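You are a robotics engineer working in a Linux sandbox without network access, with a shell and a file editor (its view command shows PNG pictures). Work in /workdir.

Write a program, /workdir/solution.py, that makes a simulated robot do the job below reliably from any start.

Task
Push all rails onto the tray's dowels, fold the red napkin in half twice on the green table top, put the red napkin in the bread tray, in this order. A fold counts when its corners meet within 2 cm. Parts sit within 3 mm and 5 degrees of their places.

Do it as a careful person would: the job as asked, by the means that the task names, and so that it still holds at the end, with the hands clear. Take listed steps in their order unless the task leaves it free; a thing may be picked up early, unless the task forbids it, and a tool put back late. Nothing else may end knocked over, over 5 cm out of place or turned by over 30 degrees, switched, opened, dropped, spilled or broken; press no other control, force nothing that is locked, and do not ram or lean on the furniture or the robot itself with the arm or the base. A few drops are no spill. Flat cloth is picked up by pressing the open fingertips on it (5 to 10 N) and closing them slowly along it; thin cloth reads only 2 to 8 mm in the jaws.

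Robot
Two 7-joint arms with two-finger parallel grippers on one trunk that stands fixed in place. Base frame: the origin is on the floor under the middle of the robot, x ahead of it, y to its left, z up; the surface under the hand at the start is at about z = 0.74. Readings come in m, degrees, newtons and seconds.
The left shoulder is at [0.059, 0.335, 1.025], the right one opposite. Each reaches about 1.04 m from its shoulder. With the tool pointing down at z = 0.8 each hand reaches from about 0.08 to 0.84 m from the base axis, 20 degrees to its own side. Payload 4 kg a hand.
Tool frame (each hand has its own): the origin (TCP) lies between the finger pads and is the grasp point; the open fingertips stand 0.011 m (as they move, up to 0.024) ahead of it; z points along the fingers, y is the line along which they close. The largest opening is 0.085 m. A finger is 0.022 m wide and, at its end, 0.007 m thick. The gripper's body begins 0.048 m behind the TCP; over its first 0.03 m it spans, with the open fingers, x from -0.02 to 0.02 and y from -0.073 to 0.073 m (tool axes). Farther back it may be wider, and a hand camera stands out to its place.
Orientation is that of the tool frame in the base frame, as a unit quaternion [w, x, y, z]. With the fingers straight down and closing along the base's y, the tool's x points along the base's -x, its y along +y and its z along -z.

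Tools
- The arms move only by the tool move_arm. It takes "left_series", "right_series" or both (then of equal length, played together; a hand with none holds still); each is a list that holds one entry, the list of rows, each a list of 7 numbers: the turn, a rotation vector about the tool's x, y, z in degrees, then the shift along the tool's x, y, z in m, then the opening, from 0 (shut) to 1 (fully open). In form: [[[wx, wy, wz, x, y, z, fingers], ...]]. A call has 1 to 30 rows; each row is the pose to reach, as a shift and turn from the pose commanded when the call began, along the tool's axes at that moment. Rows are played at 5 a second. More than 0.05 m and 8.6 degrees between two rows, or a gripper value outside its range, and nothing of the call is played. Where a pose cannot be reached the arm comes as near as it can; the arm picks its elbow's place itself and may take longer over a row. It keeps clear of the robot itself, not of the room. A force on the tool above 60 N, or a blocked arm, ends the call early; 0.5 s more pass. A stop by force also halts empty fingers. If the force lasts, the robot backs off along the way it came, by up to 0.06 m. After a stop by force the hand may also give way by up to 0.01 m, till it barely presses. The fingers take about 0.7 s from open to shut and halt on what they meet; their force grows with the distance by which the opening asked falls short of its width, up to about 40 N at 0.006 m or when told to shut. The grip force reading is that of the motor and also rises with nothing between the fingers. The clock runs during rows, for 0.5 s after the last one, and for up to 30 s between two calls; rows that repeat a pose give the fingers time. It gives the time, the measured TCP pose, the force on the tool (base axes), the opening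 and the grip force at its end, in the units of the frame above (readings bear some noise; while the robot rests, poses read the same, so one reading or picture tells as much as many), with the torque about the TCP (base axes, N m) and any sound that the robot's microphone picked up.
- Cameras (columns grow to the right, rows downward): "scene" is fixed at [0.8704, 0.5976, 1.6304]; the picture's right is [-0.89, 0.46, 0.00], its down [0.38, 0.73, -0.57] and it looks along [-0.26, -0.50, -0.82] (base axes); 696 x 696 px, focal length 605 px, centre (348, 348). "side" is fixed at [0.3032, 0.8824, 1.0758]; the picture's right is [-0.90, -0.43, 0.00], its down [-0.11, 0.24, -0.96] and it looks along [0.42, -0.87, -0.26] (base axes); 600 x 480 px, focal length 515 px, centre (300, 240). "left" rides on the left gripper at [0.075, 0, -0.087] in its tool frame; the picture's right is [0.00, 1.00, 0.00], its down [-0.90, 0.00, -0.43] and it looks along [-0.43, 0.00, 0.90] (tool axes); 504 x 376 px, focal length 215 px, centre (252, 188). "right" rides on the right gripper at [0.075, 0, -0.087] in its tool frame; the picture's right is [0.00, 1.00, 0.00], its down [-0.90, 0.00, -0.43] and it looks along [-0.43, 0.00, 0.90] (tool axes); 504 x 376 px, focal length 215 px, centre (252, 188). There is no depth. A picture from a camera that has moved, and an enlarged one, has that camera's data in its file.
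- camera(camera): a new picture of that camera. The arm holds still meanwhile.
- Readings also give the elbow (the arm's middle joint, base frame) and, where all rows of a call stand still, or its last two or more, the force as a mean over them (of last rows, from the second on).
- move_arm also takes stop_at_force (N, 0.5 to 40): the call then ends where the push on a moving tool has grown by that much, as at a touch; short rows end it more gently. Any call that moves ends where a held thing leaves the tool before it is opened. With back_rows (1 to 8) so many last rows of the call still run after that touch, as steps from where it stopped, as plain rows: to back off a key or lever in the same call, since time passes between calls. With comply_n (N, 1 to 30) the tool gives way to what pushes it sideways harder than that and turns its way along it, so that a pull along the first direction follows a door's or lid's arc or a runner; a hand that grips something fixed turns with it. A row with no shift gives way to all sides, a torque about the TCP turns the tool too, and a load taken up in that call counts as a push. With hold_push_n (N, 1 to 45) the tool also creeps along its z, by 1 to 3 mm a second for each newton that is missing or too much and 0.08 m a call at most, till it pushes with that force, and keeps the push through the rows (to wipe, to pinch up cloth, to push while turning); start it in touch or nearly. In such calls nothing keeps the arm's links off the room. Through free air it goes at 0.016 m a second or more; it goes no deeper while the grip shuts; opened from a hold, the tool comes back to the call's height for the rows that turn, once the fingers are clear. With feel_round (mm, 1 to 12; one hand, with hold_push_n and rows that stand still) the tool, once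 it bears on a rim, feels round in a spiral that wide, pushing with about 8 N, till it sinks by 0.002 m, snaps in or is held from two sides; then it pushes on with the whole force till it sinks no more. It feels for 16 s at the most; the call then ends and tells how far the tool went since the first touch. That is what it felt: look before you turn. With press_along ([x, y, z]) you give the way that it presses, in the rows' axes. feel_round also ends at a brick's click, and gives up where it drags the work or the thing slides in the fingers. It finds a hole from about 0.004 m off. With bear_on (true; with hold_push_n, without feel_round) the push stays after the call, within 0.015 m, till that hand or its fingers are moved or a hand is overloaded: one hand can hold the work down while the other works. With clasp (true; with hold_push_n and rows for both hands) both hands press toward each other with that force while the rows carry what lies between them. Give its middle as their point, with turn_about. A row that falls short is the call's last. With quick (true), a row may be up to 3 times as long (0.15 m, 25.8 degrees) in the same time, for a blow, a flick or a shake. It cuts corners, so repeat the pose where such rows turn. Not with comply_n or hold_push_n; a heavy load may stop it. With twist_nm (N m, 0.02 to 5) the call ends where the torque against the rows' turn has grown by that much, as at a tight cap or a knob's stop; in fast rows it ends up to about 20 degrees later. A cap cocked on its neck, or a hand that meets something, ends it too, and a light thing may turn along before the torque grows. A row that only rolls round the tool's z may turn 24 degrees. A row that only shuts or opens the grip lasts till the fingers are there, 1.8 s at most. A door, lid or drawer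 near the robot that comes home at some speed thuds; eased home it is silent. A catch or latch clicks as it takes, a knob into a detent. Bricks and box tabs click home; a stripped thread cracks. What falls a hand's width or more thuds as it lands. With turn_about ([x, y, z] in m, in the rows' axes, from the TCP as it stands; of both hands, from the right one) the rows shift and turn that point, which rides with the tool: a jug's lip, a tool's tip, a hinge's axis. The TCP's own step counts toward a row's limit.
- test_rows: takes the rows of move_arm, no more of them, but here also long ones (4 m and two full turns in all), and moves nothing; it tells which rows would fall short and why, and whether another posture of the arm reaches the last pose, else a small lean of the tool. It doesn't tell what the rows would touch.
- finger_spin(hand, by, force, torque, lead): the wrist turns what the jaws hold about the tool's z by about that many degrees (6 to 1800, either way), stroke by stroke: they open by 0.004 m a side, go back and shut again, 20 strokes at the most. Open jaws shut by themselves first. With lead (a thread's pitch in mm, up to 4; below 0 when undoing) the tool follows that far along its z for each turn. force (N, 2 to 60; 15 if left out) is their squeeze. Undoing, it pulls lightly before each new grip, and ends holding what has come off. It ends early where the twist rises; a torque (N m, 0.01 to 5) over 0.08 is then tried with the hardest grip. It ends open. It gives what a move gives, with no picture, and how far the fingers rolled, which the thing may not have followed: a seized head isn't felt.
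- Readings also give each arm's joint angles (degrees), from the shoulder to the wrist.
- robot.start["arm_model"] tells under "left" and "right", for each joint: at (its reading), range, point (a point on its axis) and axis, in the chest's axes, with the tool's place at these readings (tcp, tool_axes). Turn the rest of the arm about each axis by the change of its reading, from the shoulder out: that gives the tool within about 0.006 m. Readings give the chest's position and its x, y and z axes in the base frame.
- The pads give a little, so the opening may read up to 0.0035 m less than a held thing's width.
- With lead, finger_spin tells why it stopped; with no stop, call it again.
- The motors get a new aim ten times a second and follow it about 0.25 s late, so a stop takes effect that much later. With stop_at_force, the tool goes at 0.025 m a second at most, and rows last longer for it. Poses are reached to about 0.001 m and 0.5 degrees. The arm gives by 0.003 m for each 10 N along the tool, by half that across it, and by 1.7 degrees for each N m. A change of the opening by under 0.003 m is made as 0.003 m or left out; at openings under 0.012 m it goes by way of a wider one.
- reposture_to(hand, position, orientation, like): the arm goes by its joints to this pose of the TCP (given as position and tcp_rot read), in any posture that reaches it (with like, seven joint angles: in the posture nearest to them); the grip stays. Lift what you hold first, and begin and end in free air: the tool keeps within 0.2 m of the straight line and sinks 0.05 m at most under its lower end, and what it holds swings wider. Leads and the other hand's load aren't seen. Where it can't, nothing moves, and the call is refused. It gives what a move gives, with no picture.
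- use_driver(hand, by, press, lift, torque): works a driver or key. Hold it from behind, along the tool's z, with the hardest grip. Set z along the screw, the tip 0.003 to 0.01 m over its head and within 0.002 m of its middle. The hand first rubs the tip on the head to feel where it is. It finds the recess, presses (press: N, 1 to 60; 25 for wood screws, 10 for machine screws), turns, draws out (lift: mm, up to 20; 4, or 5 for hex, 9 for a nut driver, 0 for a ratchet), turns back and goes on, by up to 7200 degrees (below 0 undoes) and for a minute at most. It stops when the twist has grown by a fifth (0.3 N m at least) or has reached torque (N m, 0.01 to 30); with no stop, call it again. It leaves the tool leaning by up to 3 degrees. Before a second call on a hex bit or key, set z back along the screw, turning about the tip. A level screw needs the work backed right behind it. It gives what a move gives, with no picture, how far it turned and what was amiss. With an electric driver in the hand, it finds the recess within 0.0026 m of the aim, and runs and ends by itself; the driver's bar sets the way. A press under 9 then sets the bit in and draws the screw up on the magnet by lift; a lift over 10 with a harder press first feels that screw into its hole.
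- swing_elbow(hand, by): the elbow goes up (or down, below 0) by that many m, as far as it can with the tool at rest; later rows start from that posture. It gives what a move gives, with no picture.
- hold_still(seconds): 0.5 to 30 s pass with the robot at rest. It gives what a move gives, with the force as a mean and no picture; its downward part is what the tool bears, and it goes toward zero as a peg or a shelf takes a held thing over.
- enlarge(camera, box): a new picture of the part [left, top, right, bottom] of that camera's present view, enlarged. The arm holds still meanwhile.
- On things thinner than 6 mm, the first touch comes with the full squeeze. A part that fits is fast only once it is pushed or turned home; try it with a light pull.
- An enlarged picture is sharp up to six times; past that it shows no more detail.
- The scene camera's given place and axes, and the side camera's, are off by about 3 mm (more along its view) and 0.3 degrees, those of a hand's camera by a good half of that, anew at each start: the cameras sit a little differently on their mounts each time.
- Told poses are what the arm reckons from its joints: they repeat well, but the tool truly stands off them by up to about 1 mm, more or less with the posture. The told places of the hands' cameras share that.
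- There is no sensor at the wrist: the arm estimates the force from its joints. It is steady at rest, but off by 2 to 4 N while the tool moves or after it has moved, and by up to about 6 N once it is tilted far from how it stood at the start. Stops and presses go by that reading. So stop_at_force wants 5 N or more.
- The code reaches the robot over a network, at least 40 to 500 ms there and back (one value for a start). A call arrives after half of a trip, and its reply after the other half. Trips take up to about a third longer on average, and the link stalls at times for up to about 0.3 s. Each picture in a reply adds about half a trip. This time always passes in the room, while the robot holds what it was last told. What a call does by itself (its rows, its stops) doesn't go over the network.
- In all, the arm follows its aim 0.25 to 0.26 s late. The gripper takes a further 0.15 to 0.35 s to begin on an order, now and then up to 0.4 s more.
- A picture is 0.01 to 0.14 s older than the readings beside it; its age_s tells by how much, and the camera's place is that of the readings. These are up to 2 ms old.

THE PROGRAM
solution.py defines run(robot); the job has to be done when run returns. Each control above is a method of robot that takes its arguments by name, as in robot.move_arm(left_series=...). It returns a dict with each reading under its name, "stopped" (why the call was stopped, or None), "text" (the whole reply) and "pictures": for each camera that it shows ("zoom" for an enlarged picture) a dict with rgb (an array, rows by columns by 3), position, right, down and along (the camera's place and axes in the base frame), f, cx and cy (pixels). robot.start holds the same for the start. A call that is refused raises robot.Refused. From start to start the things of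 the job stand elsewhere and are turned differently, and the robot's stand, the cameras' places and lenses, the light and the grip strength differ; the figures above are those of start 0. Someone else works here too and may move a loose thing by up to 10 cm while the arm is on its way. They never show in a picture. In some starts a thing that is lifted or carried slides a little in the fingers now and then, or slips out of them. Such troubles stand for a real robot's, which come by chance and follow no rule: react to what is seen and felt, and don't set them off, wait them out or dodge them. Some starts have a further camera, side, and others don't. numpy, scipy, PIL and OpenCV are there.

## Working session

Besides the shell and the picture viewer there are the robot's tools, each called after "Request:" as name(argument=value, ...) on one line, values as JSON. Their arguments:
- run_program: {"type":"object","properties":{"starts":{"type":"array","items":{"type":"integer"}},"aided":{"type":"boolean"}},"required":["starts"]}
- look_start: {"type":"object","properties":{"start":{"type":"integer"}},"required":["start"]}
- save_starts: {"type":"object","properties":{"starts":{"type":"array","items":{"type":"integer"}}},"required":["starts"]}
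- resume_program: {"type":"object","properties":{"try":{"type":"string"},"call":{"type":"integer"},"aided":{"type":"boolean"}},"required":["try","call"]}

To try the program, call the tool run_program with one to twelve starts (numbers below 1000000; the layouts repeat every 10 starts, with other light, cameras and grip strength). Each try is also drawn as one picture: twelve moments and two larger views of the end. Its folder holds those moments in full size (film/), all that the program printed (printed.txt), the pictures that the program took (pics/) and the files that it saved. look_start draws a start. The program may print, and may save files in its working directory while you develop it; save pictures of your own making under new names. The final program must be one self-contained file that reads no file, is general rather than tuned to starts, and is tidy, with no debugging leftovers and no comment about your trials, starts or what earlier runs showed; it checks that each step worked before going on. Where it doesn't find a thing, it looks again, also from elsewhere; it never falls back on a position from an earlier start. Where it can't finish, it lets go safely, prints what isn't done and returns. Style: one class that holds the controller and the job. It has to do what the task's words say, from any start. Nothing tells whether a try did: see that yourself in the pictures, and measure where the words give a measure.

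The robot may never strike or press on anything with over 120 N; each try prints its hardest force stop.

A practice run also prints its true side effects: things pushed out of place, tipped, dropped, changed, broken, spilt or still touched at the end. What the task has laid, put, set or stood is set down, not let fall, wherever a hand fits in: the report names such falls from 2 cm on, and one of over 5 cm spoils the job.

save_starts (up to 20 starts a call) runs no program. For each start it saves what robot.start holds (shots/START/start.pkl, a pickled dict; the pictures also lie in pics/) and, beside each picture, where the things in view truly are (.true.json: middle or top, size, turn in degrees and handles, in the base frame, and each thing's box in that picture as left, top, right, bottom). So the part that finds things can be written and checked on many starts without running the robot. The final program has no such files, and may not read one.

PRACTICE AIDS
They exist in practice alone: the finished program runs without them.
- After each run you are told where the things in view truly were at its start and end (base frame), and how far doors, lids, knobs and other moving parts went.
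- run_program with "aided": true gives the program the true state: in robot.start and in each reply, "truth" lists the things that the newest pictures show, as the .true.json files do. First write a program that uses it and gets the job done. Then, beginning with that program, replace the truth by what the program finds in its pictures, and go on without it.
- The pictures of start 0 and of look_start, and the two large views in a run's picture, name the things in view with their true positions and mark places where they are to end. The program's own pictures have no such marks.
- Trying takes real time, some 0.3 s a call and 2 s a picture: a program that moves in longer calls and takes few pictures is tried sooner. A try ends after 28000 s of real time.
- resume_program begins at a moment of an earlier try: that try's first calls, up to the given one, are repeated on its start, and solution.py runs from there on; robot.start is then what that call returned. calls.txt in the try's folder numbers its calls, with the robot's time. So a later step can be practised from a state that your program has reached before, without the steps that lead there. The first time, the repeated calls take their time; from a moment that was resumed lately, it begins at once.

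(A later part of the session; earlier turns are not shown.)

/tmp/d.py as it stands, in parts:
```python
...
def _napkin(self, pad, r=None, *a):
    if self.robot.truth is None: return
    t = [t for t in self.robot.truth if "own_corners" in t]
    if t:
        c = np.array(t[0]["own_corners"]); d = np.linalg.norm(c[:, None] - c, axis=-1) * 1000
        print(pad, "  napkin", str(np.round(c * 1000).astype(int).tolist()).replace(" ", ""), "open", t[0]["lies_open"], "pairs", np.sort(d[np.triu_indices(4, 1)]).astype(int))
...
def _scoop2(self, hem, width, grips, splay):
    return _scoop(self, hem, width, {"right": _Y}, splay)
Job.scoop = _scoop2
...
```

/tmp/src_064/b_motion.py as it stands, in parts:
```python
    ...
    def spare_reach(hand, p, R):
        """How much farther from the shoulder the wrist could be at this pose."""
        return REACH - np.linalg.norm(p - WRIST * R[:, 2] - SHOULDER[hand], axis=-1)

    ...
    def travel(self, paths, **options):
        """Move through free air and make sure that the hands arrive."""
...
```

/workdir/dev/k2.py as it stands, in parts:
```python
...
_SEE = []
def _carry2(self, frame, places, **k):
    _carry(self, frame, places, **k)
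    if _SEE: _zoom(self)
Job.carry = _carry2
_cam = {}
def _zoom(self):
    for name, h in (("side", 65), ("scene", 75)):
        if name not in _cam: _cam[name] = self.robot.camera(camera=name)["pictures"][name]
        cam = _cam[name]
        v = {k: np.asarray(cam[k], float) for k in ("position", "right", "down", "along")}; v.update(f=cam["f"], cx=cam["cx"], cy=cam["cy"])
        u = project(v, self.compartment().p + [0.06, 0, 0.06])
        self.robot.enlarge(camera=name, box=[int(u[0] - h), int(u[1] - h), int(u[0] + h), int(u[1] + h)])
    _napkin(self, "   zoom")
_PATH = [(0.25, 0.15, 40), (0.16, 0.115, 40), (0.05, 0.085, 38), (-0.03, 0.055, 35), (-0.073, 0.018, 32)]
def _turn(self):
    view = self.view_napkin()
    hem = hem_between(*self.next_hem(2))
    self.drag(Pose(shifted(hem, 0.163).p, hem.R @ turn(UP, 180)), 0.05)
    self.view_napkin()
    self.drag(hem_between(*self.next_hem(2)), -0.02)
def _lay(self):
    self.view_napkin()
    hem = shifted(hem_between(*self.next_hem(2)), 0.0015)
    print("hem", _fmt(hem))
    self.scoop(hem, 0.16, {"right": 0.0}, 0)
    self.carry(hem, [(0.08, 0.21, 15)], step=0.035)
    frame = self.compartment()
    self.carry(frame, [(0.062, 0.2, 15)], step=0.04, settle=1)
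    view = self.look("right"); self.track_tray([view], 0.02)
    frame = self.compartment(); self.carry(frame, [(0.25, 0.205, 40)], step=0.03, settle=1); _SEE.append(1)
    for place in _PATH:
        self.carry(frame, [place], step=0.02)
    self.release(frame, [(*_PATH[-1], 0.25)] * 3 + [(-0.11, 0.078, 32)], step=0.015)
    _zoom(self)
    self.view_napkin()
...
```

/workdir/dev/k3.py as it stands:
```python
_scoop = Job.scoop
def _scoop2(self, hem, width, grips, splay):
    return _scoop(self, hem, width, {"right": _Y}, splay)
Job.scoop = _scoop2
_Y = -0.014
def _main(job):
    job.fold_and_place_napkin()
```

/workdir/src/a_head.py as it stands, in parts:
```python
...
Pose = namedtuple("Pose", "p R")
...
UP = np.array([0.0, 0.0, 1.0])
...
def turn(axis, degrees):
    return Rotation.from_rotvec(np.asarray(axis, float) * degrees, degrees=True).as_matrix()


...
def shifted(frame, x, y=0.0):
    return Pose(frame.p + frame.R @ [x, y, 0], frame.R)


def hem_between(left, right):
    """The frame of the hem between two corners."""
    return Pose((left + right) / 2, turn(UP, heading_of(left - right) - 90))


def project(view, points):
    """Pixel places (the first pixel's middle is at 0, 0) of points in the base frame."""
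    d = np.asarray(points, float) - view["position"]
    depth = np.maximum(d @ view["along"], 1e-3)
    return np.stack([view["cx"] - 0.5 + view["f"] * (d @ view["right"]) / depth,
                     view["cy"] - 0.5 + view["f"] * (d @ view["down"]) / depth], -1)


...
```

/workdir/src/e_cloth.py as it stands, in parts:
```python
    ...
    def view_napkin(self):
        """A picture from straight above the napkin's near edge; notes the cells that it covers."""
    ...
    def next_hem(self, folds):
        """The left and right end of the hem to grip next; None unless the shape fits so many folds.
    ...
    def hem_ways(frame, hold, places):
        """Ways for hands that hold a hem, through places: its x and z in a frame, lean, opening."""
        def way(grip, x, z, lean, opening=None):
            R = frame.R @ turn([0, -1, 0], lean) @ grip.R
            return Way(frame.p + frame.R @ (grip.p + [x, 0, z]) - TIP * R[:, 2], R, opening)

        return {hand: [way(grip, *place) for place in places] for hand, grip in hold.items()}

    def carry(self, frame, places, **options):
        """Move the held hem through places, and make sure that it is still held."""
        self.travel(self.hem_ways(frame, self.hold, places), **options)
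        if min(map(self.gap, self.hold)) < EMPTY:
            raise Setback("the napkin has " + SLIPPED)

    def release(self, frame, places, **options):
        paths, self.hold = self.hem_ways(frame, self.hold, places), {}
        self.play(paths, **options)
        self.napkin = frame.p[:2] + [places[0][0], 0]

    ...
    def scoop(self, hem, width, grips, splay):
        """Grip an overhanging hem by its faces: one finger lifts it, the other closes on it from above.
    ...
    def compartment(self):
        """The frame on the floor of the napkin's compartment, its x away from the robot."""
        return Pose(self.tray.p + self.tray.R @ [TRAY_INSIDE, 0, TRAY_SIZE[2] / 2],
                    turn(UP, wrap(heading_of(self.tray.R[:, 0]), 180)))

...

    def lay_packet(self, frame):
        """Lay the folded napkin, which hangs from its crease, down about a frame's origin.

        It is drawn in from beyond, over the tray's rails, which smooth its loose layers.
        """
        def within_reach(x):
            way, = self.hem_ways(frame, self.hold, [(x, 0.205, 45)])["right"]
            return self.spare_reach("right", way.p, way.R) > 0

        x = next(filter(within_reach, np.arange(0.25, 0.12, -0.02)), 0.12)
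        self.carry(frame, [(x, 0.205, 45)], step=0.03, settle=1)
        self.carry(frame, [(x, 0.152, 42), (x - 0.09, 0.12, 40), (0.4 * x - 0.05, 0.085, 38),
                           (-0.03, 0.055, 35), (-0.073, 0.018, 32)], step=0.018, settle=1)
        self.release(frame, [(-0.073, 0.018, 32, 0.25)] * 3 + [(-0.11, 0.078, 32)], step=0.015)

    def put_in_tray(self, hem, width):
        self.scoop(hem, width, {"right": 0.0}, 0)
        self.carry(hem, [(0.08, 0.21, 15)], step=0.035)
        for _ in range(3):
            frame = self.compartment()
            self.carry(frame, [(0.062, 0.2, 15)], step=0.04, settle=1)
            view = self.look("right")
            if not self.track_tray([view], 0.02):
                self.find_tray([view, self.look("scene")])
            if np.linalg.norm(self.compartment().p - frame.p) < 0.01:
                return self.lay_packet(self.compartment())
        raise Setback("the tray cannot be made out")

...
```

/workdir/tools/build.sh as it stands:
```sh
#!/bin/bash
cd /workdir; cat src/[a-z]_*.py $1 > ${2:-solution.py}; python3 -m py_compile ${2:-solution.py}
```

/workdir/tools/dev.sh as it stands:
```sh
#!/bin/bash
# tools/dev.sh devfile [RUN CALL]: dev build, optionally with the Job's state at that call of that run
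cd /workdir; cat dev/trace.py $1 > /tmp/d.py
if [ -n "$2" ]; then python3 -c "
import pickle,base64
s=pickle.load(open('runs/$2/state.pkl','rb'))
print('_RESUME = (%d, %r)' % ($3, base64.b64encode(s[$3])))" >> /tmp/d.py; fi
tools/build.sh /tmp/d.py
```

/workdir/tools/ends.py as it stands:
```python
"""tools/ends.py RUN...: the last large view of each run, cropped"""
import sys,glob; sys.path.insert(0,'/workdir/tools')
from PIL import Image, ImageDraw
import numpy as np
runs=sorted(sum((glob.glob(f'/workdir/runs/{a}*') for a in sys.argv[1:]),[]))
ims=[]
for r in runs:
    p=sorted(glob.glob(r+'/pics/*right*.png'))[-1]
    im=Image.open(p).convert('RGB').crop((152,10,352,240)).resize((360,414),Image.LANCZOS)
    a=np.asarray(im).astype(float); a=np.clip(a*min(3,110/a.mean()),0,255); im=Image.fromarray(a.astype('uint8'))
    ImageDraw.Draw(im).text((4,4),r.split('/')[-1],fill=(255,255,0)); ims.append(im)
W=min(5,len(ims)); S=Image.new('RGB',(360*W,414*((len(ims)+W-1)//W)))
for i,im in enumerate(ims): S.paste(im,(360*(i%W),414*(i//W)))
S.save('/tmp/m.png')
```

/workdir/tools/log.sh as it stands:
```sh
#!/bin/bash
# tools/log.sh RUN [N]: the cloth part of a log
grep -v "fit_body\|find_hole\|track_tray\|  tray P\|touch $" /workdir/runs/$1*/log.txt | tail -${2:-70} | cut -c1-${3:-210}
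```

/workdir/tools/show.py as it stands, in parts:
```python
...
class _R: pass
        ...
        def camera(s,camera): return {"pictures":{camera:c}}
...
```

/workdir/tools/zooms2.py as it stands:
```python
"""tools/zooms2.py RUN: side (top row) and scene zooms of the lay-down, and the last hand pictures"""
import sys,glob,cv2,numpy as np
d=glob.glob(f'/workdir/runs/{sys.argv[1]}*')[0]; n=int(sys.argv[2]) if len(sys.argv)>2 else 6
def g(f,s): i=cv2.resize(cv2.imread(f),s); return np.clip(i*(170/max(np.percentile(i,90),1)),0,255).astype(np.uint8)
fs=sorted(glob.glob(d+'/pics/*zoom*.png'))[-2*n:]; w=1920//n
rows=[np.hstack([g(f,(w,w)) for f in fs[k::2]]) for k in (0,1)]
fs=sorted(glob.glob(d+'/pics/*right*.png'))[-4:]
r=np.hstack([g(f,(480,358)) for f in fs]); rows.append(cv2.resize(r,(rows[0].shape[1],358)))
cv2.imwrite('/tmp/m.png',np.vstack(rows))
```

Request:
resume_program(try="065_start64", call=303, aided=true)

```text
start 64: the program ran to its end; ended at 651 s after 16 calls; force stops 0; side effects: none; picture: runs/067_start64/film.png
truly, at the start (base frame, m): short tray rail middle [0.707, -0.051, 0.755], turned -1.0 degrees; short tray rail middle [0.811, 0.026, 0.755], turned 6.0 degrees; short tray rail middle [0.693, 0.123, 0.755], turned -167.0 degrees; long tray rail middle [0.71, 0.189, 0.755], turned 0.0 degrees; long tray rail middle [0.777, 0.321, 0.755], turned 2.0 degrees; red napkin middle [0.634, -0.218, 0.755], its own corners [[0.674, -0.182, 0.741], [0.724, -0.252, 0.76], [0.641, -0.31, 0.741], [0.537, -0.122, 0.742]], 36% lying open; green table top top [0.77, -0.18, 0.74], turned -90.0 degrees; bread tray inside top [0.675, -0.515, 0.752], turned -90.0 degrees
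truly, at the end (base frame, m): short tray rail middle [0.868, -0.527, 0.767], turned -92.0 degrees; short tray rail middle [0.557, -0.514, 0.767], turned -92.0 degrees; short tray rail middle [0.798, -0.524, 0.767], turned 87.0 degrees; long tray rail middle [0.708, -0.646, 0.767], turned -2.0 degrees; long tray rail middle [0.718, -0.394, 0.767], turned -2.0 degrees; red napkin middle [0.674, -0.509, 0.76], its own corners [[0.752, -0.526, 0.756], [0.756, -0.557, 0.755], [0.754, -0.585, 0.755], [0.745, -0.521, 0.753]], 23% lying open; green table top top [0.77, -0.18, 0.74], turned -90.0 degrees; bread tray inside top [0.677, -0.519, 0.752], turned -92.0 degrees; bread tray middle [0.713, -0.521, 0.758], turned -92.0 degrees
END call 319 t 650.7
```

```bash
cd /workdir && tools/log.sh 067_start64 14 200; sed -i 's/_Y = 0.014/_Y = -0.014/' dev/k3.py; tools/dev.sh dev/k3.py 065_start64 303
```

```text
< view_napkin = view [call 305 cpu 0.1]
   sides [0.164 0.164] fill 0.97 folds 2
   napkin [[638,-85,741],[641,-77,745],[641,-79,746],[637,-86,741]] open 0.26 pairs [ 1  2  8  9  9 10]
< lies_in_tray = False [call 305 cpu 0.0]
> put_in_tray (P([0.4815 0.001  0.74  ]|[0. 0. 0.]), 0.1640)  [call 305 t=616]
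  > scoop (P([0.4815 0.001  0.74  ]|[0. 0. 0.]), 0.1640, {right: 0.0140}, 0)  [call 305 t=616]
     gaps [0.0848, 0.0028] {right: P([0.0211 0.0139 0.    ]|[ -90.2    0.  -180. ])}
  > lay_packet (P([ 0.6774 -0.5184  0.752 ]|[-2.3  0.   0. ]))  [call 314 t=635]
< view_napkin = view [call 319 cpu 0.1]
   sides [0.1604 0.1694] fill 0.90 folds 2
   napkin [[752,-526,756],[756,-557,755],[754,-585,755],[745,-521,753]] open 0.23 pairs [ 9 28 31 37 59 64]
< lies_in_tray = True [call 319 cpu 0.1]
END call 319 t 650.7
```

Request:
resume_program(try="065_start64", call=303, aided=true)

```text
start 64: the program ran to its end; ended at 652 s after 16 calls; force stops 0; side effects: none; picture: runs/068_start64/film.png
truly, at the start (base frame, m): short tray rail middle [0.707, -0.051, 0.755], turned -1.0 degrees; short tray rail middle [0.811, 0.026, 0.755], turned 6.0 degrees; short tray rail middle [0.693, 0.123, 0.755], turned -167.0 degrees; long tray rail middle [0.71, 0.189, 0.755], turned 0.0 degrees; long tray rail middle [0.777, 0.321, 0.755], turned 2.0 degrees; red napkin middle [0.634, -0.218, 0.755], its own corners [[0.674, -0.182, 0.741], [0.724, -0.252, 0.76], [0.641, -0.31, 0.741], [0.537, -0.122, 0.742]], 36% lying open; green table top top [0.77, -0.18, 0.74], turned -90.0 degrees; bread tray inside top [0.675, -0.515, 0.752], turned -90.0 degrees
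truly, at the end (base frame, m): short tray rail middle [0.868, -0.527, 0.767], turned -92.0 degrees; short tray rail middle [0.557, -0.514, 0.767], turned -92.0 degrees; short tray rail middle [0.798, -0.524, 0.767], turned 87.0 degrees; long tray rail middle [0.708, -0.646, 0.767], turned -2.0 degrees; long tray rail middle [0.718, -0.394, 0.767], turned -2.0 degrees; red napkin middle [0.677, -0.531, 0.759], its own corners [[0.746, -0.613, 0.753], [0.746, -0.611, 0.754], [0.744, -0.614, 0.754], [0.748, -0.598, 0.754]], 24% lying open; green table top top [0.77, -0.18, 0.74], turned -90.0 degrees; bread tray inside top [0.677, -0.519, 0.752], turned -92.0 degrees; bread tray middle [0.713, -0.521, 0.758], turned -92.0 degrees
END call 319 t 650.8
```

```bash
cd /workdir && tools/log.sh 068_start64 14 200; python3 tools/ends.py 066 067 068
```

```text
< view_napkin = view [call 305 cpu 0.1]
   sides [0.16  0.162] fill 1.00 folds 2
   napkin [[638,-85,741],[641,-77,745],[641,-79,746],[637,-86,741]] open 0.26 pairs [ 1  2  8  9  9 10]
< lies_in_tray = False [call 305 cpu 0.0]
> put_in_tray (P([0.4835 0.002  0.74  ]|[0. 0. 0.]), 0.1640)  [call 305 t=616]
  > scoop (P([0.4835 0.002  0.74  ]|[0. 0. 0.]), 0.1640, {right: -0.0140}, 0)  [call 305 t=616]
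     gaps [0.0848, 0.0028] {right: P([ 0.019  -0.0141  0.    ]|[ -90.2    0.  -180. ])}
  > lay_packet (P([ 0.6779 -0.5188  0.752 ]|[-2.1  0.   0. ]))  [call 314 t=635]
< view_napkin = view [call 319 cpu 0.1]
   sides [0.1621 0.1731] fill 0.91 folds 2
   napkin [[746,-613,753],[746,-611,754],[744,-614,754],[748,-598,754]] open 0.24 pairs [ 2  2  3 13 15 16]
< lies_in_tray = True [call 319 cpu 0.1]
END call 319 t 650.8
```

View /tmp/m.png

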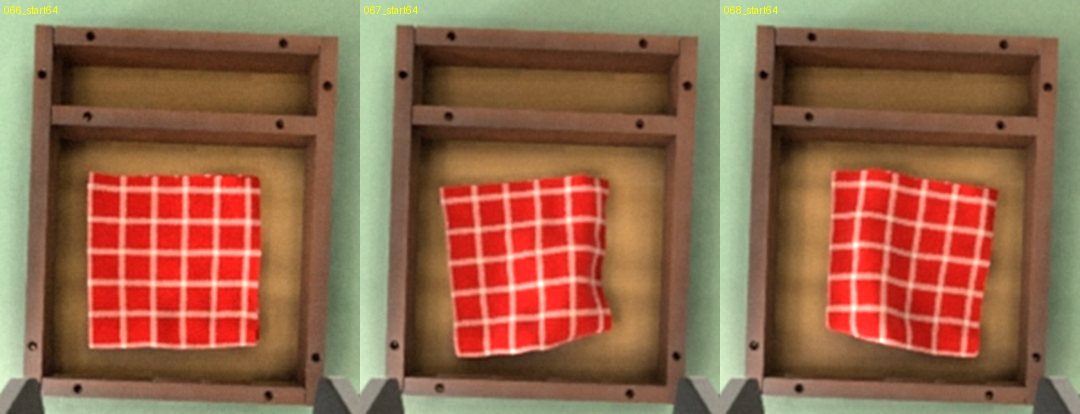

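```bash
cd /workdir && python3 - <<'EOF'
s=open('/workdir/dev/k2.py').read()
s=s.replace('{"right": 0.0}','{"right": _Y}')
a=s.index('_PATH = ['); b=s.index('\n',a)
s=s[:a]+'_Y = 0.014\n_PATH = [(0.16, 0.205, 24), (0.16, 0.16, 22), (0.10, 0.14, 15), (0.04, 0.10, 15), (-0.03, 0.055, 25), (-0.073, 0.018, 32)]'+s[b:]
s=s.replace("frame = self.compartment(); self.carry(frame, [(0.25, 0.205, 40)], step=0.03, settle=1); _SEE.append(1)","frame = self.compartment(); _SEE.append(1); _zoom(self)")
s=s.replace("    _zoom(self)\n    self.view_napkin()","    self.view_napkin()")
s=s.replace("[(0.08, 0.21, 15)]","[(0.08, 0.21, _L)]").replace("[(0.062, 0.2, 15)]","[(0.062, 0.2, _L)]").replace("_Y = 0.014","_Y, _L = 0.014, 5")
open('/workdir/dev/k2.py','w').write(s)
EOF
tools/dev.sh dev/k2.py 065_start64 303
```

```text
(no output)
```

Request:
resume_program(try="065_start64", call=303, aided=true)

```text
start 64: the program ran to its end; ended at 640 s after 12 calls; force stops 0; side effects: napkin is still touched; picture: runs/069_start64/film.png
truly, at the start (base frame, m): short tray rail middle [0.707, -0.051, 0.755], turned -1.0 degrees; short tray rail middle [0.811, 0.026, 0.755], turned 6.0 degrees; short tray rail middle [0.693, 0.123, 0.755], turned -167.0 degrees; long tray rail middle [0.71, 0.189, 0.755], turned 0.0 degrees; long tray rail middle [0.777, 0.321, 0.755], turned 2.0 degrees; red napkin middle [0.634, -0.218, 0.755], its own corners [[0.674, -0.182, 0.741], [0.724, -0.252, 0.76], [0.641, -0.31, 0.741], [0.537, -0.122, 0.742]], 36% lying open; green table top top [0.77, -0.18, 0.74], turned -90.0 degrees; bread tray inside top [0.675, -0.515, 0.752], turned -90.0 degrees
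truly, at the end (base frame, m): short tray rail middle [0.868, -0.527, 0.767], turned -92.0 degrees; short tray rail middle [0.557, -0.514, 0.767], turned -92.0 degrees; short tray rail middle [0.798, -0.524, 0.767], turned 87.0 degrees; long tray rail middle [0.708, -0.646, 0.767], turned -2.0 degrees; long tray rail middle [0.718, -0.394, 0.767], turned -2.0 degrees; red napkin middle [0.754, -0.512, 0.89], its own corners [[0.724, -0.56, 0.802], [0.742, -0.562, 0.803], [0.736, -0.565, 0.81], [0.721, -0.555, 0.803]], 7% lying open; green table top top [0.77, -0.18, 0.74], turned -90.0 degrees; bread tray inside top [0.677, -0.519, 0.752], turned -92.0 degrees; bread tray middle [0.713, -0.521, 0.758], turned -92.0 degrees
Crash   raise Setback("the %s hand does not get to its place" % " and ".join(paths))
<run_path>.Setback: the right hand does not g
END call 315 t 640.0
```

```bash
cd /workdir && tools/log.sh 069_start64 14 200; python3 tools/zooms2.py 069_start64 7
```

```text
    ~~~~^^^^^
  File "solution.py", line 1802, in _lay
    self.carry(frame, [(0.062, 0.2, _L)], step=0.04, settle=1)
    ~~~~~~~~~~^^^^^^^^^^^^^^^^^^^^^^^^^^^^^^^^^^^^^^^^^^^^^^^^
  File "solution.py", line 1775, in _carry2
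    _carry(self, frame, places, **k)
    ~~~~~~^^^^^^^^^^^^^^^^^^^^^^^^^^
  File "solution.py", line 1276, in carry
    self.travel(self.hem_ways(frame, self.hold, places), **options)
    ~~~~~~~~~~~^^^^^^^^^^^^^^^^^^^^^^^^^^^^^^^^^^^^^^^^^^^^^^^^^^^^
  File "solution.py", line 304, in travel
    raise Setback("the %s hand does not get to its place" % " and ".join(paths))
<run_path>.Setback: the right hand does not get to its place
END call 315 t 640.0Traceback (most recent call last):
  File "/workdir/tools/zooms2.py", line 6, in <module>
    rows=[np.hstack([g(f,(w,w)) for f in fs[k::2]]) for k in (0,1)]
          ~~~~~~~~~^^^^^^^^^^^^^^^^^^^^^^^^^^^^^^^^
    return _nx.concatenate(arrs, 1, dtype=dtype, casting=casting)
           ~~~~~~~~~~~~~~~^^^^^^^^^^^^^^^^^^^^^^^^^^^^^^^^^^^^^^^
ValueError: need at least one array to concatenate
```

View /tmp/m.png

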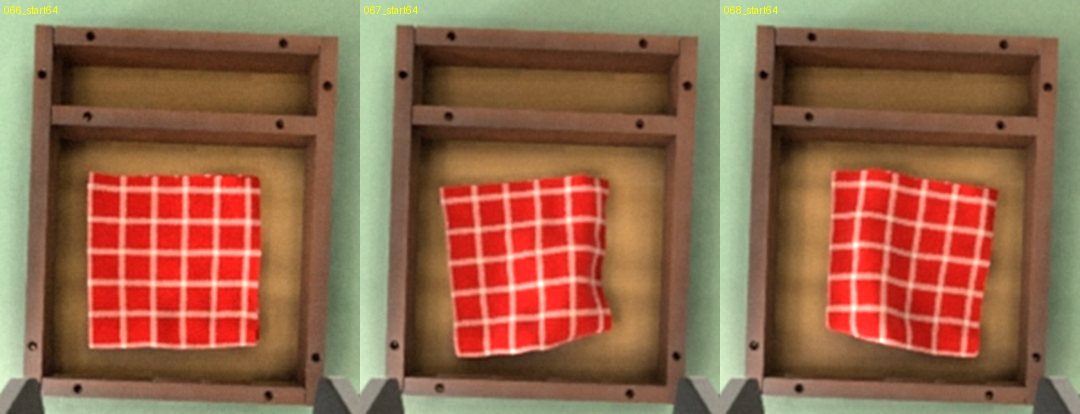

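```bash
cd /workdir && sed -i 's/_Y, _L = 0.014, 5/_Y, _L = 0.014, 15/; s/(0.16, 0.205, 24), (0.16, 0.16, 22), (0.10, 0.14, 15), (0.04, 0.10, 15), (-0.03, 0.055, 25)/(0.16, 0.205, 27), (0.16, 0.16, 25), (0.10, 0.135, 20), (0.04, 0.09, 25), (-0.03, 0.05, 32)/' dev/k2.py; tools/dev.sh dev/k2.py 065_start64 303
```

```text
(no output)
```

Request:
resume_program(try="065_start64", call=303, aided=true)

```text
start 64: the program ran to its end; ended at 663 s after 36 calls; force stops 0; side effects: none; picture: runs/070_start64/film.png
truly, at the start (base frame, m): short tray rail middle [0.707, -0.051, 0.755], turned -1.0 degrees; short tray rail middle [0.811, 0.026, 0.755], turned 6.0 degrees; short tray rail middle [0.693, 0.123, 0.755], turned -167.0 degrees; long tray rail middle [0.71, 0.189, 0.755], turned 0.0 degrees; long tray rail middle [0.777, 0.321, 0.755], turned 2.0 degrees; red napkin middle [0.634, -0.218, 0.755], its own corners [[0.674, -0.182, 0.741], [0.724, -0.252, 0.76], [0.641, -0.31, 0.741], [0.537, -0.122, 0.742]], 36% lying open; green table top top [0.77, -0.18, 0.74], turned -90.0 degrees; bread tray inside top [0.675, -0.515, 0.752], turned -90.0 degrees
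truly, at the end (base frame, m): short tray rail middle [0.868, -0.527, 0.767], turned -92.0 degrees; short tray rail middle [0.557, -0.514, 0.767], turned -92.0 degrees; short tray rail middle [0.798, -0.524, 0.767], turned 87.0 degrees; long tray rail middle [0.708, -0.646, 0.767], turned -2.0 degrees; long tray rail middle [0.718, -0.394, 0.767], turned -2.0 degrees; red napkin middle [0.681, -0.513, 0.756], its own corners [[0.769, -0.584, 0.754], [0.77, -0.576, 0.756], [0.76, -0.588, 0.755], [0.763, -0.584, 0.753]], 26% lying open; green table top top [0.77, -0.18, 0.74], turned -90.0 degrees; bread tray inside top [0.677, -0.519, 0.752], turned -92.0 degrees; bread tray middle [0.713, -0.521, 0.758], turned -92.0 degrees
END call 339 t 662.8
```

```bash
cd /workdir && tools/log.sh 070_start64 12 200; python3 tools/zooms2.py 070_start64 7
```

```text
   gaps [0.0848, 0.0028] {right: P([0.0191 0.0139 0.    ]|[ -90.2    0.  -180. ])}
   zoom   napkin [[726,-537,797],[750,-545,799],[743,-545,808],[717,-542,798]] open 0.08 pairs [10 11 21 25 28 33]
   zoom   napkin [[840,-539,799],[861,-548,804],[851,-548,812],[829,-542,799]] open 0.08 pairs [11 12 19 23 26 32]
   zoom   napkin [[845,-543,758],[852,-556,780],[846,-553,778],[832,-536,756]] open 0.08 pairs [ 7 14 22 26 31 37]
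   zoom   napkin [[851,-559,753],[853,-563,771],[847,-561,767],[842,-553,753]] open 0.13 pairs [ 7 10 14 16 18 23]
   zoom   napkin [[846,-573,753],[851,-564,753],[837,-576,754],[839,-571,753]] open 0.18 pairs [ 5  7  9 10 13 18]
   zoom   napkin [[786,-588,768],[787,-580,772],[781,-592,764],[785,-587,757]] open 0.2 pairs [ 7  9  9 11 15 16]
   zoom   napkin [[768,-584,754],[769,-576,756],[759,-588,754],[763,-585,753]] open 0.24 pairs [ 5  5  8  9 11 15]
< view_napkin = view [call 339 cpu 0.1]
   sides [0.1658 0.1723] fill 0.96 folds 2
   napkin [[769,-584,754],[770,-576,756],[760,-588,755],[763,-584,753]] open 0.26 pairs [ 5  6  8  9 11 15]
END call 339 t 662.8
```

View /tmp/m.png

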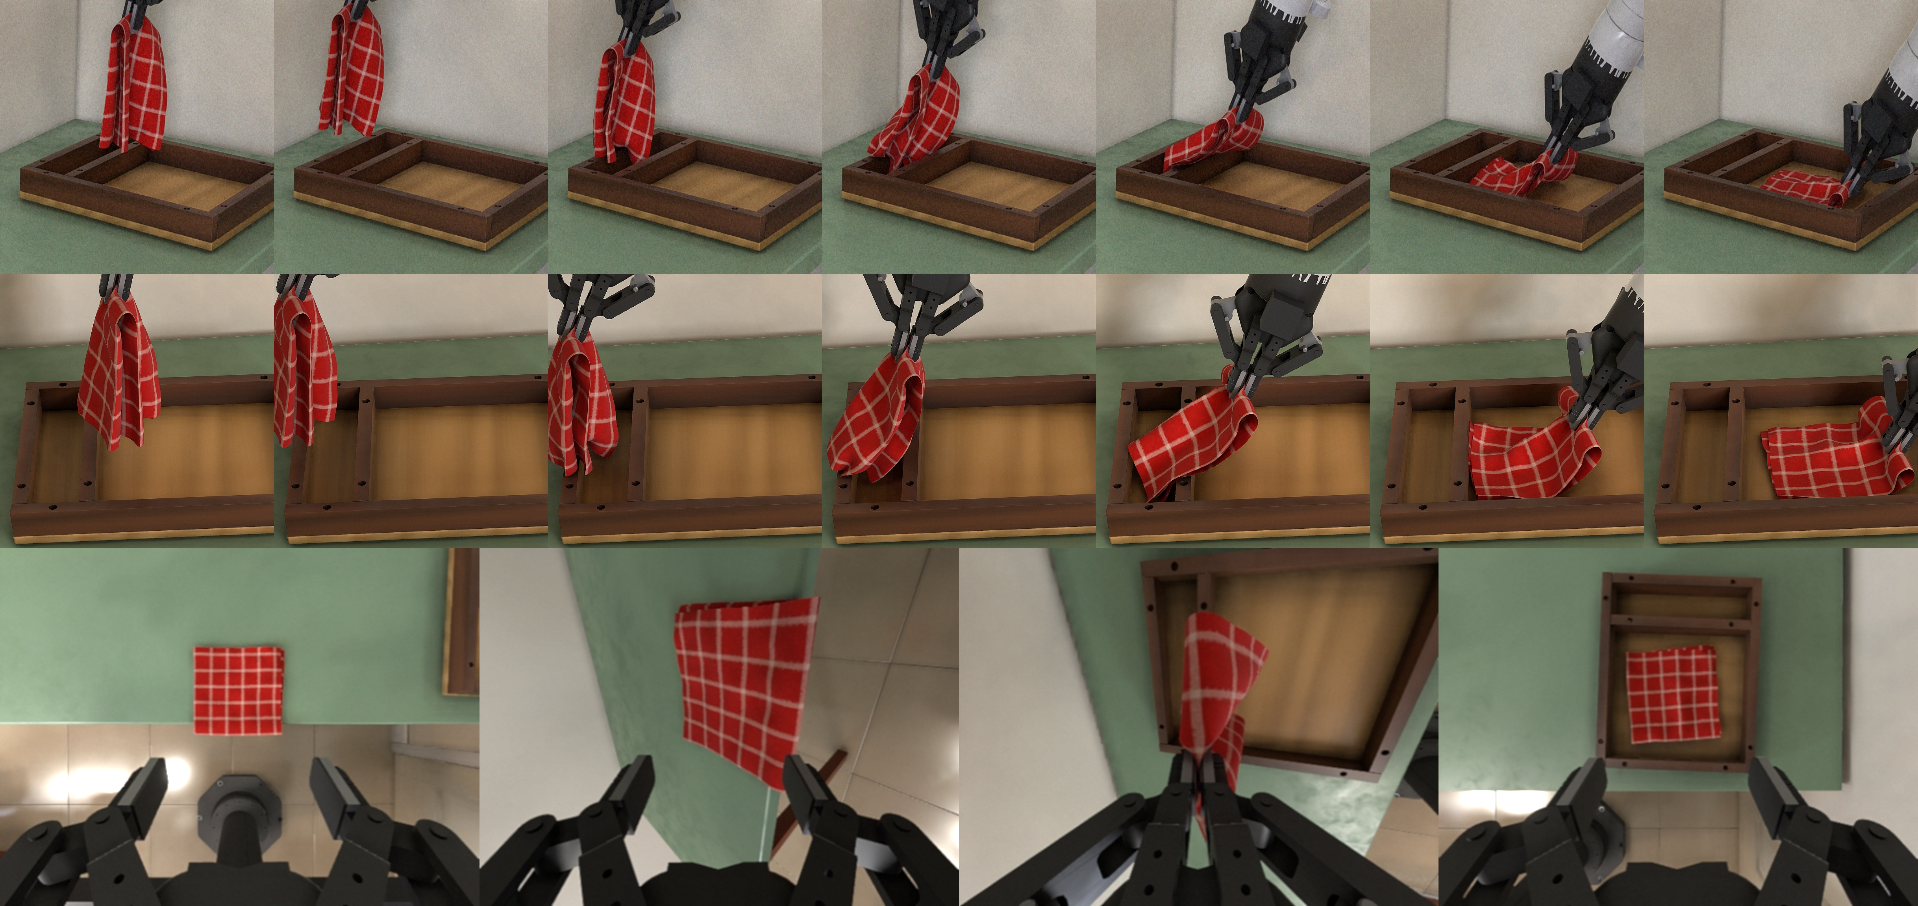

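```bash
cd /workdir && python3 - <<'EOF'
p='/workdir/src/e_cloth.py'; s=open(p).read()
old=s[s.index('    def lay_packet(self, frame):'):s.index('    def put_in_tray(')]
new='''    def lay_packet(self, frame):
        """Lay the folded napkin, which hangs from its crease, down about a frame's origin.

        It is drawn in from beyond, over the tray's divider, which smooths its loose layers.
        """
        for lean in range(15, 60, 3):
            way, = self.hem_ways(frame, self.hold, [(0.185, 0.2, lean)])["right"]
            if self.spare_reach("right", way.p, way.R) > 0:
                break
        self.carry(frame, [(0.185, 0.2, lean)], step=0.03, settle=1)
        self.carry(frame, [(0.145, 0.162, lean - 6), (0.1, 0.135, lean - 10), (0.04, 0.09, max(lean - 10, 25)),
                           (-0.03, 0.05, 32), (-0.073, 0.018, 32)], step=0.012, settle=1)
        self.release(frame, [(-0.073, 0.018, 32, 0.25)] * 3 + [(-0.11, 0.078, 32)], step=0.015)

'''
s=s.replace(old,new)
open(p,'w').write(s)
EOF
sed -i 's/_Y = -0.014/_Y = 0.014/' dev/k3.py; tools/dev.sh dev/k3.py 065_start64 303
```

```text
(no output)
```

Request:
resume_program(try="065_start64", call=303, aided=true)

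```text
start 64: the program ran to its end; ended at 653 s after 16 calls; force stops 0; side effects: none; picture: runs/071_start64/film.png
truly, at the start (base frame, m): short tray rail middle [0.707, -0.051, 0.755], turned -1.0 degrees; short tray rail middle [0.811, 0.026, 0.755], turned 6.0 degrees; short tray rail middle [0.693, 0.123, 0.755], turned -167.0 degrees; long tray rail middle [0.71, 0.189, 0.755], turned 0.0 degrees; long tray rail middle [0.777, 0.321, 0.755], turned 2.0 degrees; red napkin middle [0.634, -0.218, 0.755], its own corners [[0.674, -0.182, 0.741], [0.724, -0.252, 0.76], [0.641, -0.31, 0.741], [0.537, -0.122, 0.742]], 36% lying open; green table top top [0.77, -0.18, 0.74], turned -90.0 degrees; bread tray inside top [0.675, -0.515, 0.752], turned -90.0 degrees
truly, at the end (base frame, m): short tray rail middle [0.868, -0.527, 0.767], turned -92.0 degrees; short tray rail middle [0.557, -0.514, 0.767], turned -92.0 degrees; short tray rail middle [0.798, -0.524, 0.767], turned 87.0 degrees; long tray rail middle [0.708, -0.646, 0.767], turned -2.0 degrees; long tray rail middle [0.718, -0.394, 0.767], turned -2.0 degrees; red napkin middle [0.679, -0.51, 0.759], its own corners [[0.766, -0.546, 0.757], [0.763, -0.579, 0.753], [0.76, -0.583, 0.753], [0.763, -0.541, 0.754]], 24% lying open; green table top top [0.77, -0.18, 0.74], turned -90.0 degrees; bread tray inside top [0.677, -0.519, 0.752], turned -92.0 degrees; bread tray middle [0.713, -0.521, 0.758], turned -92.0 degrees
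END call 319 t 652.7
```

```bash
cd /workdir && tools/log.sh 071_start64 4 200; sed -i 's/_Y = 0.014/_Y = -0.014/' dev/k3.py; tools/dev.sh dev/k3.py 065_start64 303
```

```text
   sides [0.1588 0.1684] fill 0.94 folds 2
   napkin [[766,-546,757],[763,-579,753],[760,-583,753],[763,-541,754]] open 0.24 pairs [ 5  6 33 37 38 42]
< lies_in_tray = True [call 319 cpu 0.1]
END call 319 t 652.7
```

Request:
resume_program(try="065_start64", call=303, aided=true)

```text
start 64: the program ran to its end; ended at 652 s after 16 calls; force stops 0; side effects: none; picture: runs/072_start64/film.png
truly, at the start (base frame, m): short tray rail middle [0.707, -0.051, 0.755], turned -1.0 degrees; short tray rail middle [0.811, 0.026, 0.755], turned 6.0 degrees; short tray rail middle [0.693, 0.123, 0.755], turned -167.0 degrees; long tray rail middle [0.71, 0.189, 0.755], turned 0.0 degrees; long tray rail middle [0.777, 0.321, 0.755], turned 2.0 degrees; red napkin middle [0.634, -0.218, 0.755], its own corners [[0.674, -0.182, 0.741], [0.724, -0.252, 0.76], [0.641, -0.31, 0.741], [0.537, -0.122, 0.742]], 36% lying open; green table top top [0.77, -0.18, 0.74], turned -90.0 degrees; bread tray inside top [0.675, -0.515, 0.752], turned -90.0 degrees
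truly, at the end (base frame, m): short tray rail middle [0.868, -0.527, 0.767], turned -92.0 degrees; short tray rail middle [0.557, -0.514, 0.767], turned -92.0 degrees; short tray rail middle [0.798, -0.524, 0.767], turned 88.0 degrees; long tray rail middle [0.708, -0.646, 0.767], turned -2.0 degrees; long tray rail middle [0.718, -0.394, 0.767], turned -2.0 degrees; red napkin middle [0.68, -0.527, 0.758], its own corners [[0.753, -0.607, 0.753], [0.754, -0.604, 0.755], [0.75, -0.609, 0.757], [0.752, -0.6, 0.753]], 24% lying open; green table top top [0.77, -0.18, 0.74], turned -90.0 degrees; bread tray inside top [0.677, -0.519, 0.752], turned -92.0 degrees; bread tray middle [0.713, -0.521, 0.758], turned -92.0 degrees
END call 319 t 651.0
```

```bash
cd /workdir && tools/log.sh 072_start64 4 200; sed -i 's/_Y = -0.014/_Y = 0.0/' dev/k3.py; tools/dev.sh dev/k3.py 065_start64 303
```

```text
   sides [0.1669 0.1689] fill 0.94 folds 2
   napkin [[753,-607,753],[754,-604,755],[750,-609,757],[752,-600,753]] open 0.24 pairs [ 3  4  5  6  7 10]
< lies_in_tray = True [call 319 cpu 0.1]
END call 319 t 651.0
```

Request:
resume_program(try="065_start64", call=303, aided=true)

```text
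start 64: the program ran to its end; ended at 652 s after 16 calls; force stops 0; side effects: none; picture: runs/073_start64/film.png
truly, at the start (base frame, m): short tray rail middle [0.707, -0.051, 0.755], turned -1.0 degrees; short tray rail middle [0.811, 0.026, 0.755], turned 6.0 degrees; short tray rail middle [0.693, 0.123, 0.755], turned -167.0 degrees; long tray rail middle [0.71, 0.189, 0.755], turned 0.0 degrees; long tray rail middle [0.777, 0.321, 0.755], turned 2.0 degrees; red napkin middle [0.634, -0.218, 0.755], its own corners [[0.674, -0.182, 0.741], [0.724, -0.252, 0.76], [0.641, -0.31, 0.741], [0.537, -0.122, 0.742]], 36% lying open; green table top top [0.77, -0.18, 0.74], turned -90.0 degrees; bread tray inside top [0.675, -0.515, 0.752], turned -90.0 degrees
truly, at the end (base frame, m): short tray rail middle [0.868, -0.527, 0.767], turned -92.0 degrees; short tray rail middle [0.557, -0.514, 0.767], turned -92.0 degrees; short tray rail middle [0.798, -0.524, 0.767], turned 87.0 degrees; long tray rail middle [0.708, -0.646, 0.767], turned -2.0 degrees; long tray rail middle [0.718, -0.394, 0.767], turned -2.0 degrees; red napkin middle [0.682, -0.522, 0.759], its own corners [[0.762, -0.595, 0.753], [0.762, -0.587, 0.756], [0.752, -0.602, 0.757], [0.76, -0.593, 0.753]], 25% lying open; green table top top [0.77, -0.18, 0.74], turned -90.0 degrees; bread tray inside top [0.677, -0.519, 0.752], turned -92.0 degrees; bread tray middle [0.713, -0.521, 0.758], turned -92.0 degrees
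END call 319 t 651.2
```

```bash
cd /workdir; tools/log.sh 073_start64 4 200; python3 tools/ends.py 070 071 072 073
```

```text
   sides [0.166 0.17 ] fill 0.95 folds 2
   napkin [[762,-595,753],[762,-587,756],[752,-602,757],[760,-593,753]] open 0.25 pairs [ 2  7  8 12 12 18]
< lies_in_tray = True [call 319 cpu 0.1]
END call 319 t 651.2
```

View /tmp/m.png

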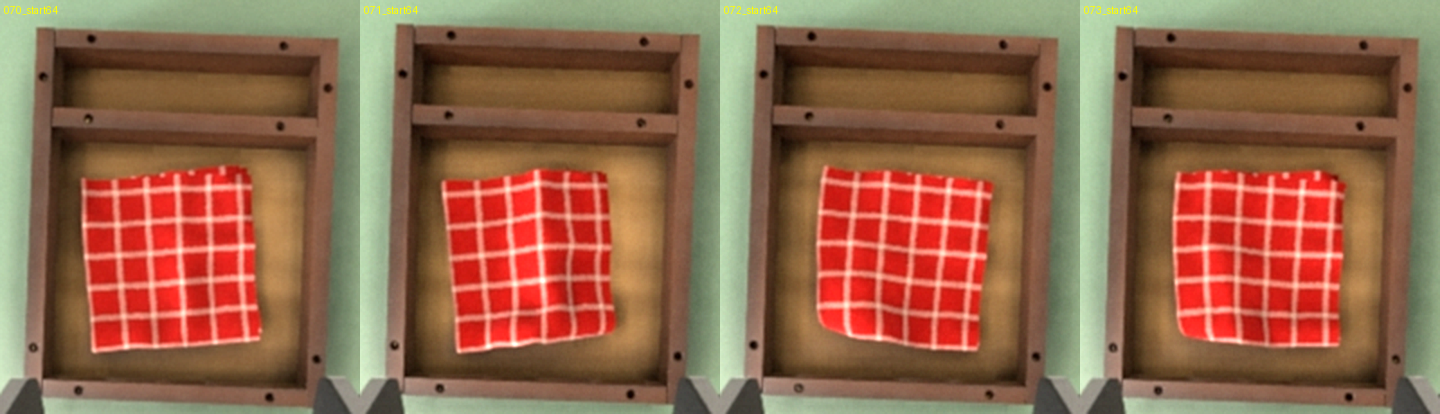

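```bash
cd /workdir
cat > dev/k4.py <<'EOF'
_cam = {}
def _zoom(self, at):
    for name, k in (("side", 0.17), ("scene", 0.17)):
        if name not in _cam: _cam[name] = self.robot.camera(camera=name)["pictures"][name]
        cam = _cam[name]
        v = {k: np.asarray(cam[k], float) for k in ("position", "right", "down", "along")}; v.update(f=cam["f"], cx=cam["cx"], cy=cam["cy"])
        u = project(v, at + [0, 0, 0.04]); h = k * v["f"] / np.linalg.norm(at - v["position"])
        self.robot.enlarge(camera=name, box=[int(u[0] - h), int(u[1] - h), int(u[0] + h), int(u[1] + h)])
    _napkin(self, "   zoom")
_Y, _ZOOM = 0.0, True
def _main(self):
    self.view_napkin()
    hem = shifted(hem_between(*self.next_hem(2)), 0.0015)
    self.scoop(hem, 0.16, {"right": _Y}, -20)
    c = self.compartment(); goal = Pose(c.p, c.R @ turn(UP, 90))
    def at(x, y, h): return Pose(self.bench.p + self.bench.R @ [x, y, 0], self.bench.R @ turn(UP, h))
    legs = [[(at(0, 0, 0), (0.005, 0.07, 40)), (at(0.01, -0.05, 30), (0, 0.07, 40))],
            [(at(0.045, -0.10, 60), (0, 0.07, 40)), (at(0.10, -0.135, 90), (0, 0.07, 40))],
            [(at(0.15, -0.19, 110), (0, 0.08, 40))],
            [(goal, (0.15, 0.09, 35))], [(goal, (0.04, 0.08, 35))], [(goal, (-0.03, 0.055, 35))], [(goal, (-0.073, 0.018, 32))]]
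    for leg in legs:
        self.travel({"right": [self.hem_ways(f, self.hold, [p])["right"][0] for f, p in leg]}, step=0.015, settle=1)
        f, p = leg[-1]
        if _ZOOM: _zoom(self, shifted(f, p[0] + 0.05).p)
    self.release(goal, [(-0.073, 0.018, 32, 0.25)] * 3 + [(-0.11, 0.078, 32)], step=0.015)
    self.napkin = c.p[:2] - [0.08, 0]
    self.view_napkin()
EOF
tools/dev.sh dev/k4.py 065_start64 303
```

```text
(no output)
```

Request:
resume_program(try="065_start64", call=303, aided=true)

```text
start 64: the program ran to its end; ended at 664 s after 34 calls; force stops 0; side effects: none; picture: runs/074_start64/film.png
truly, at the start (base frame, m): short tray rail middle [0.707, -0.051, 0.755], turned -1.0 degrees; short tray rail middle [0.811, 0.026, 0.755], turned 6.0 degrees; short tray rail middle [0.693, 0.123, 0.755], turned -167.0 degrees; long tray rail middle [0.71, 0.189, 0.755], turned 0.0 degrees; long tray rail middle [0.777, 0.321, 0.755], turned 2.0 degrees; red napkin middle [0.634, -0.218, 0.755], its own corners [[0.674, -0.182, 0.741], [0.724, -0.252, 0.76], [0.641, -0.31, 0.741], [0.537, -0.122, 0.742]], 36% lying open; green table top top [0.77, -0.18, 0.74], turned -90.0 degrees; bread tray inside top [0.675, -0.515, 0.752], turned -90.0 degrees
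truly, at the end (base frame, m): short tray rail middle [0.868, -0.527, 0.767], turned -92.0 degrees; short tray rail middle [0.557, -0.514, 0.767], turned -92.0 degrees; short tray rail middle [0.798, -0.524, 0.767], turned 87.0 degrees; long tray rail middle [0.708, -0.646, 0.767], turned -2.0 degrees; long tray rail middle [0.718, -0.394, 0.767], turned -2.0 degrees; red napkin middle [0.679, -0.519, 0.755], its own corners [[0.759, -0.44, 0.754], [0.752, -0.438, 0.757], [0.754, -0.441, 0.758], [0.759, -0.442, 0.753]], 26% lying open; green table top top [0.77, -0.18, 0.74], turned -90.0 degrees; bread tray inside top [0.677, -0.519, 0.752], turned -92.0 degrees; bread tray middle [0.713, -0.521, 0.758], turned -92.0 degrees
END call 337 t 662.9
```

```bash
cd /workdir && tools/log.sh 074_start64 14 200; rm /tmp/m.png; python3 tools/zooms2.py 074_start64 7
```

```text
   napkin [[638,-85,741],[641,-77,745],[641,-79,746],[637,-86,741]] open 0.26 pairs [ 1  2  8  9  9 10]
> scoop (P([0.4835 0.     0.74  ]|[0. 0. 0.]), 0.1600, {right: 0.0000}, -20)  [call 305 t=616]
   gaps [0.0848, 0.0028] {right: P([ 0.0191 -0.0001  0.    ]|[ -90.2  -20.  -180. ])}
   zoom   napkin [[644,-75,741],[644,-67,743],[645,-69,743],[643,-78,741]] open 0.19 pairs [ 2  3  6  8  9 11]
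   zoom   napkin [[684,-25,741],[677,-21,743],[679,-21,744],[686,-27,741]] open 0.2 pairs [ 2  2  7  8  9 11]
   zoom   napkin [[687,-60,741],[679,-59,742],[681,-58,743],[690,-61,741]] open 0.19 pairs [ 2  3  6  8  9 11]
   zoom   napkin [[768,-283,741],[760,-279,742],[763,-280,742],[769,-286,741]] open 0.15 pairs [ 3  3  5  8  8 11]
   zoom   napkin [[761,-363,741],[754,-360,741],[757,-361,745],[762,-364,741]] open 0.18 pairs [1 5 6 7 7 8]
   zoom   napkin [[761,-416,753],[754,-414,756],[756,-416,757],[761,-418,753]] open 0.21 pairs [2 3 6 6 7 8]
   zoom   napkin [[759,-440,754],[752,-438,757],[754,-441,758],[759,-442,753]] open 0.23 pairs [2 3 6 7 7 9]
< view_napkin = view [call 337 cpu 0.1]
   sides [0.169  0.1693] fill 0.98 folds 2
   napkin [[759,-440,754],[752,-438,757],[754,-441,758],[759,-442,753]] open 0.26 pairs [2 3 6 7 7 9]
END call 337 t 662.9
```

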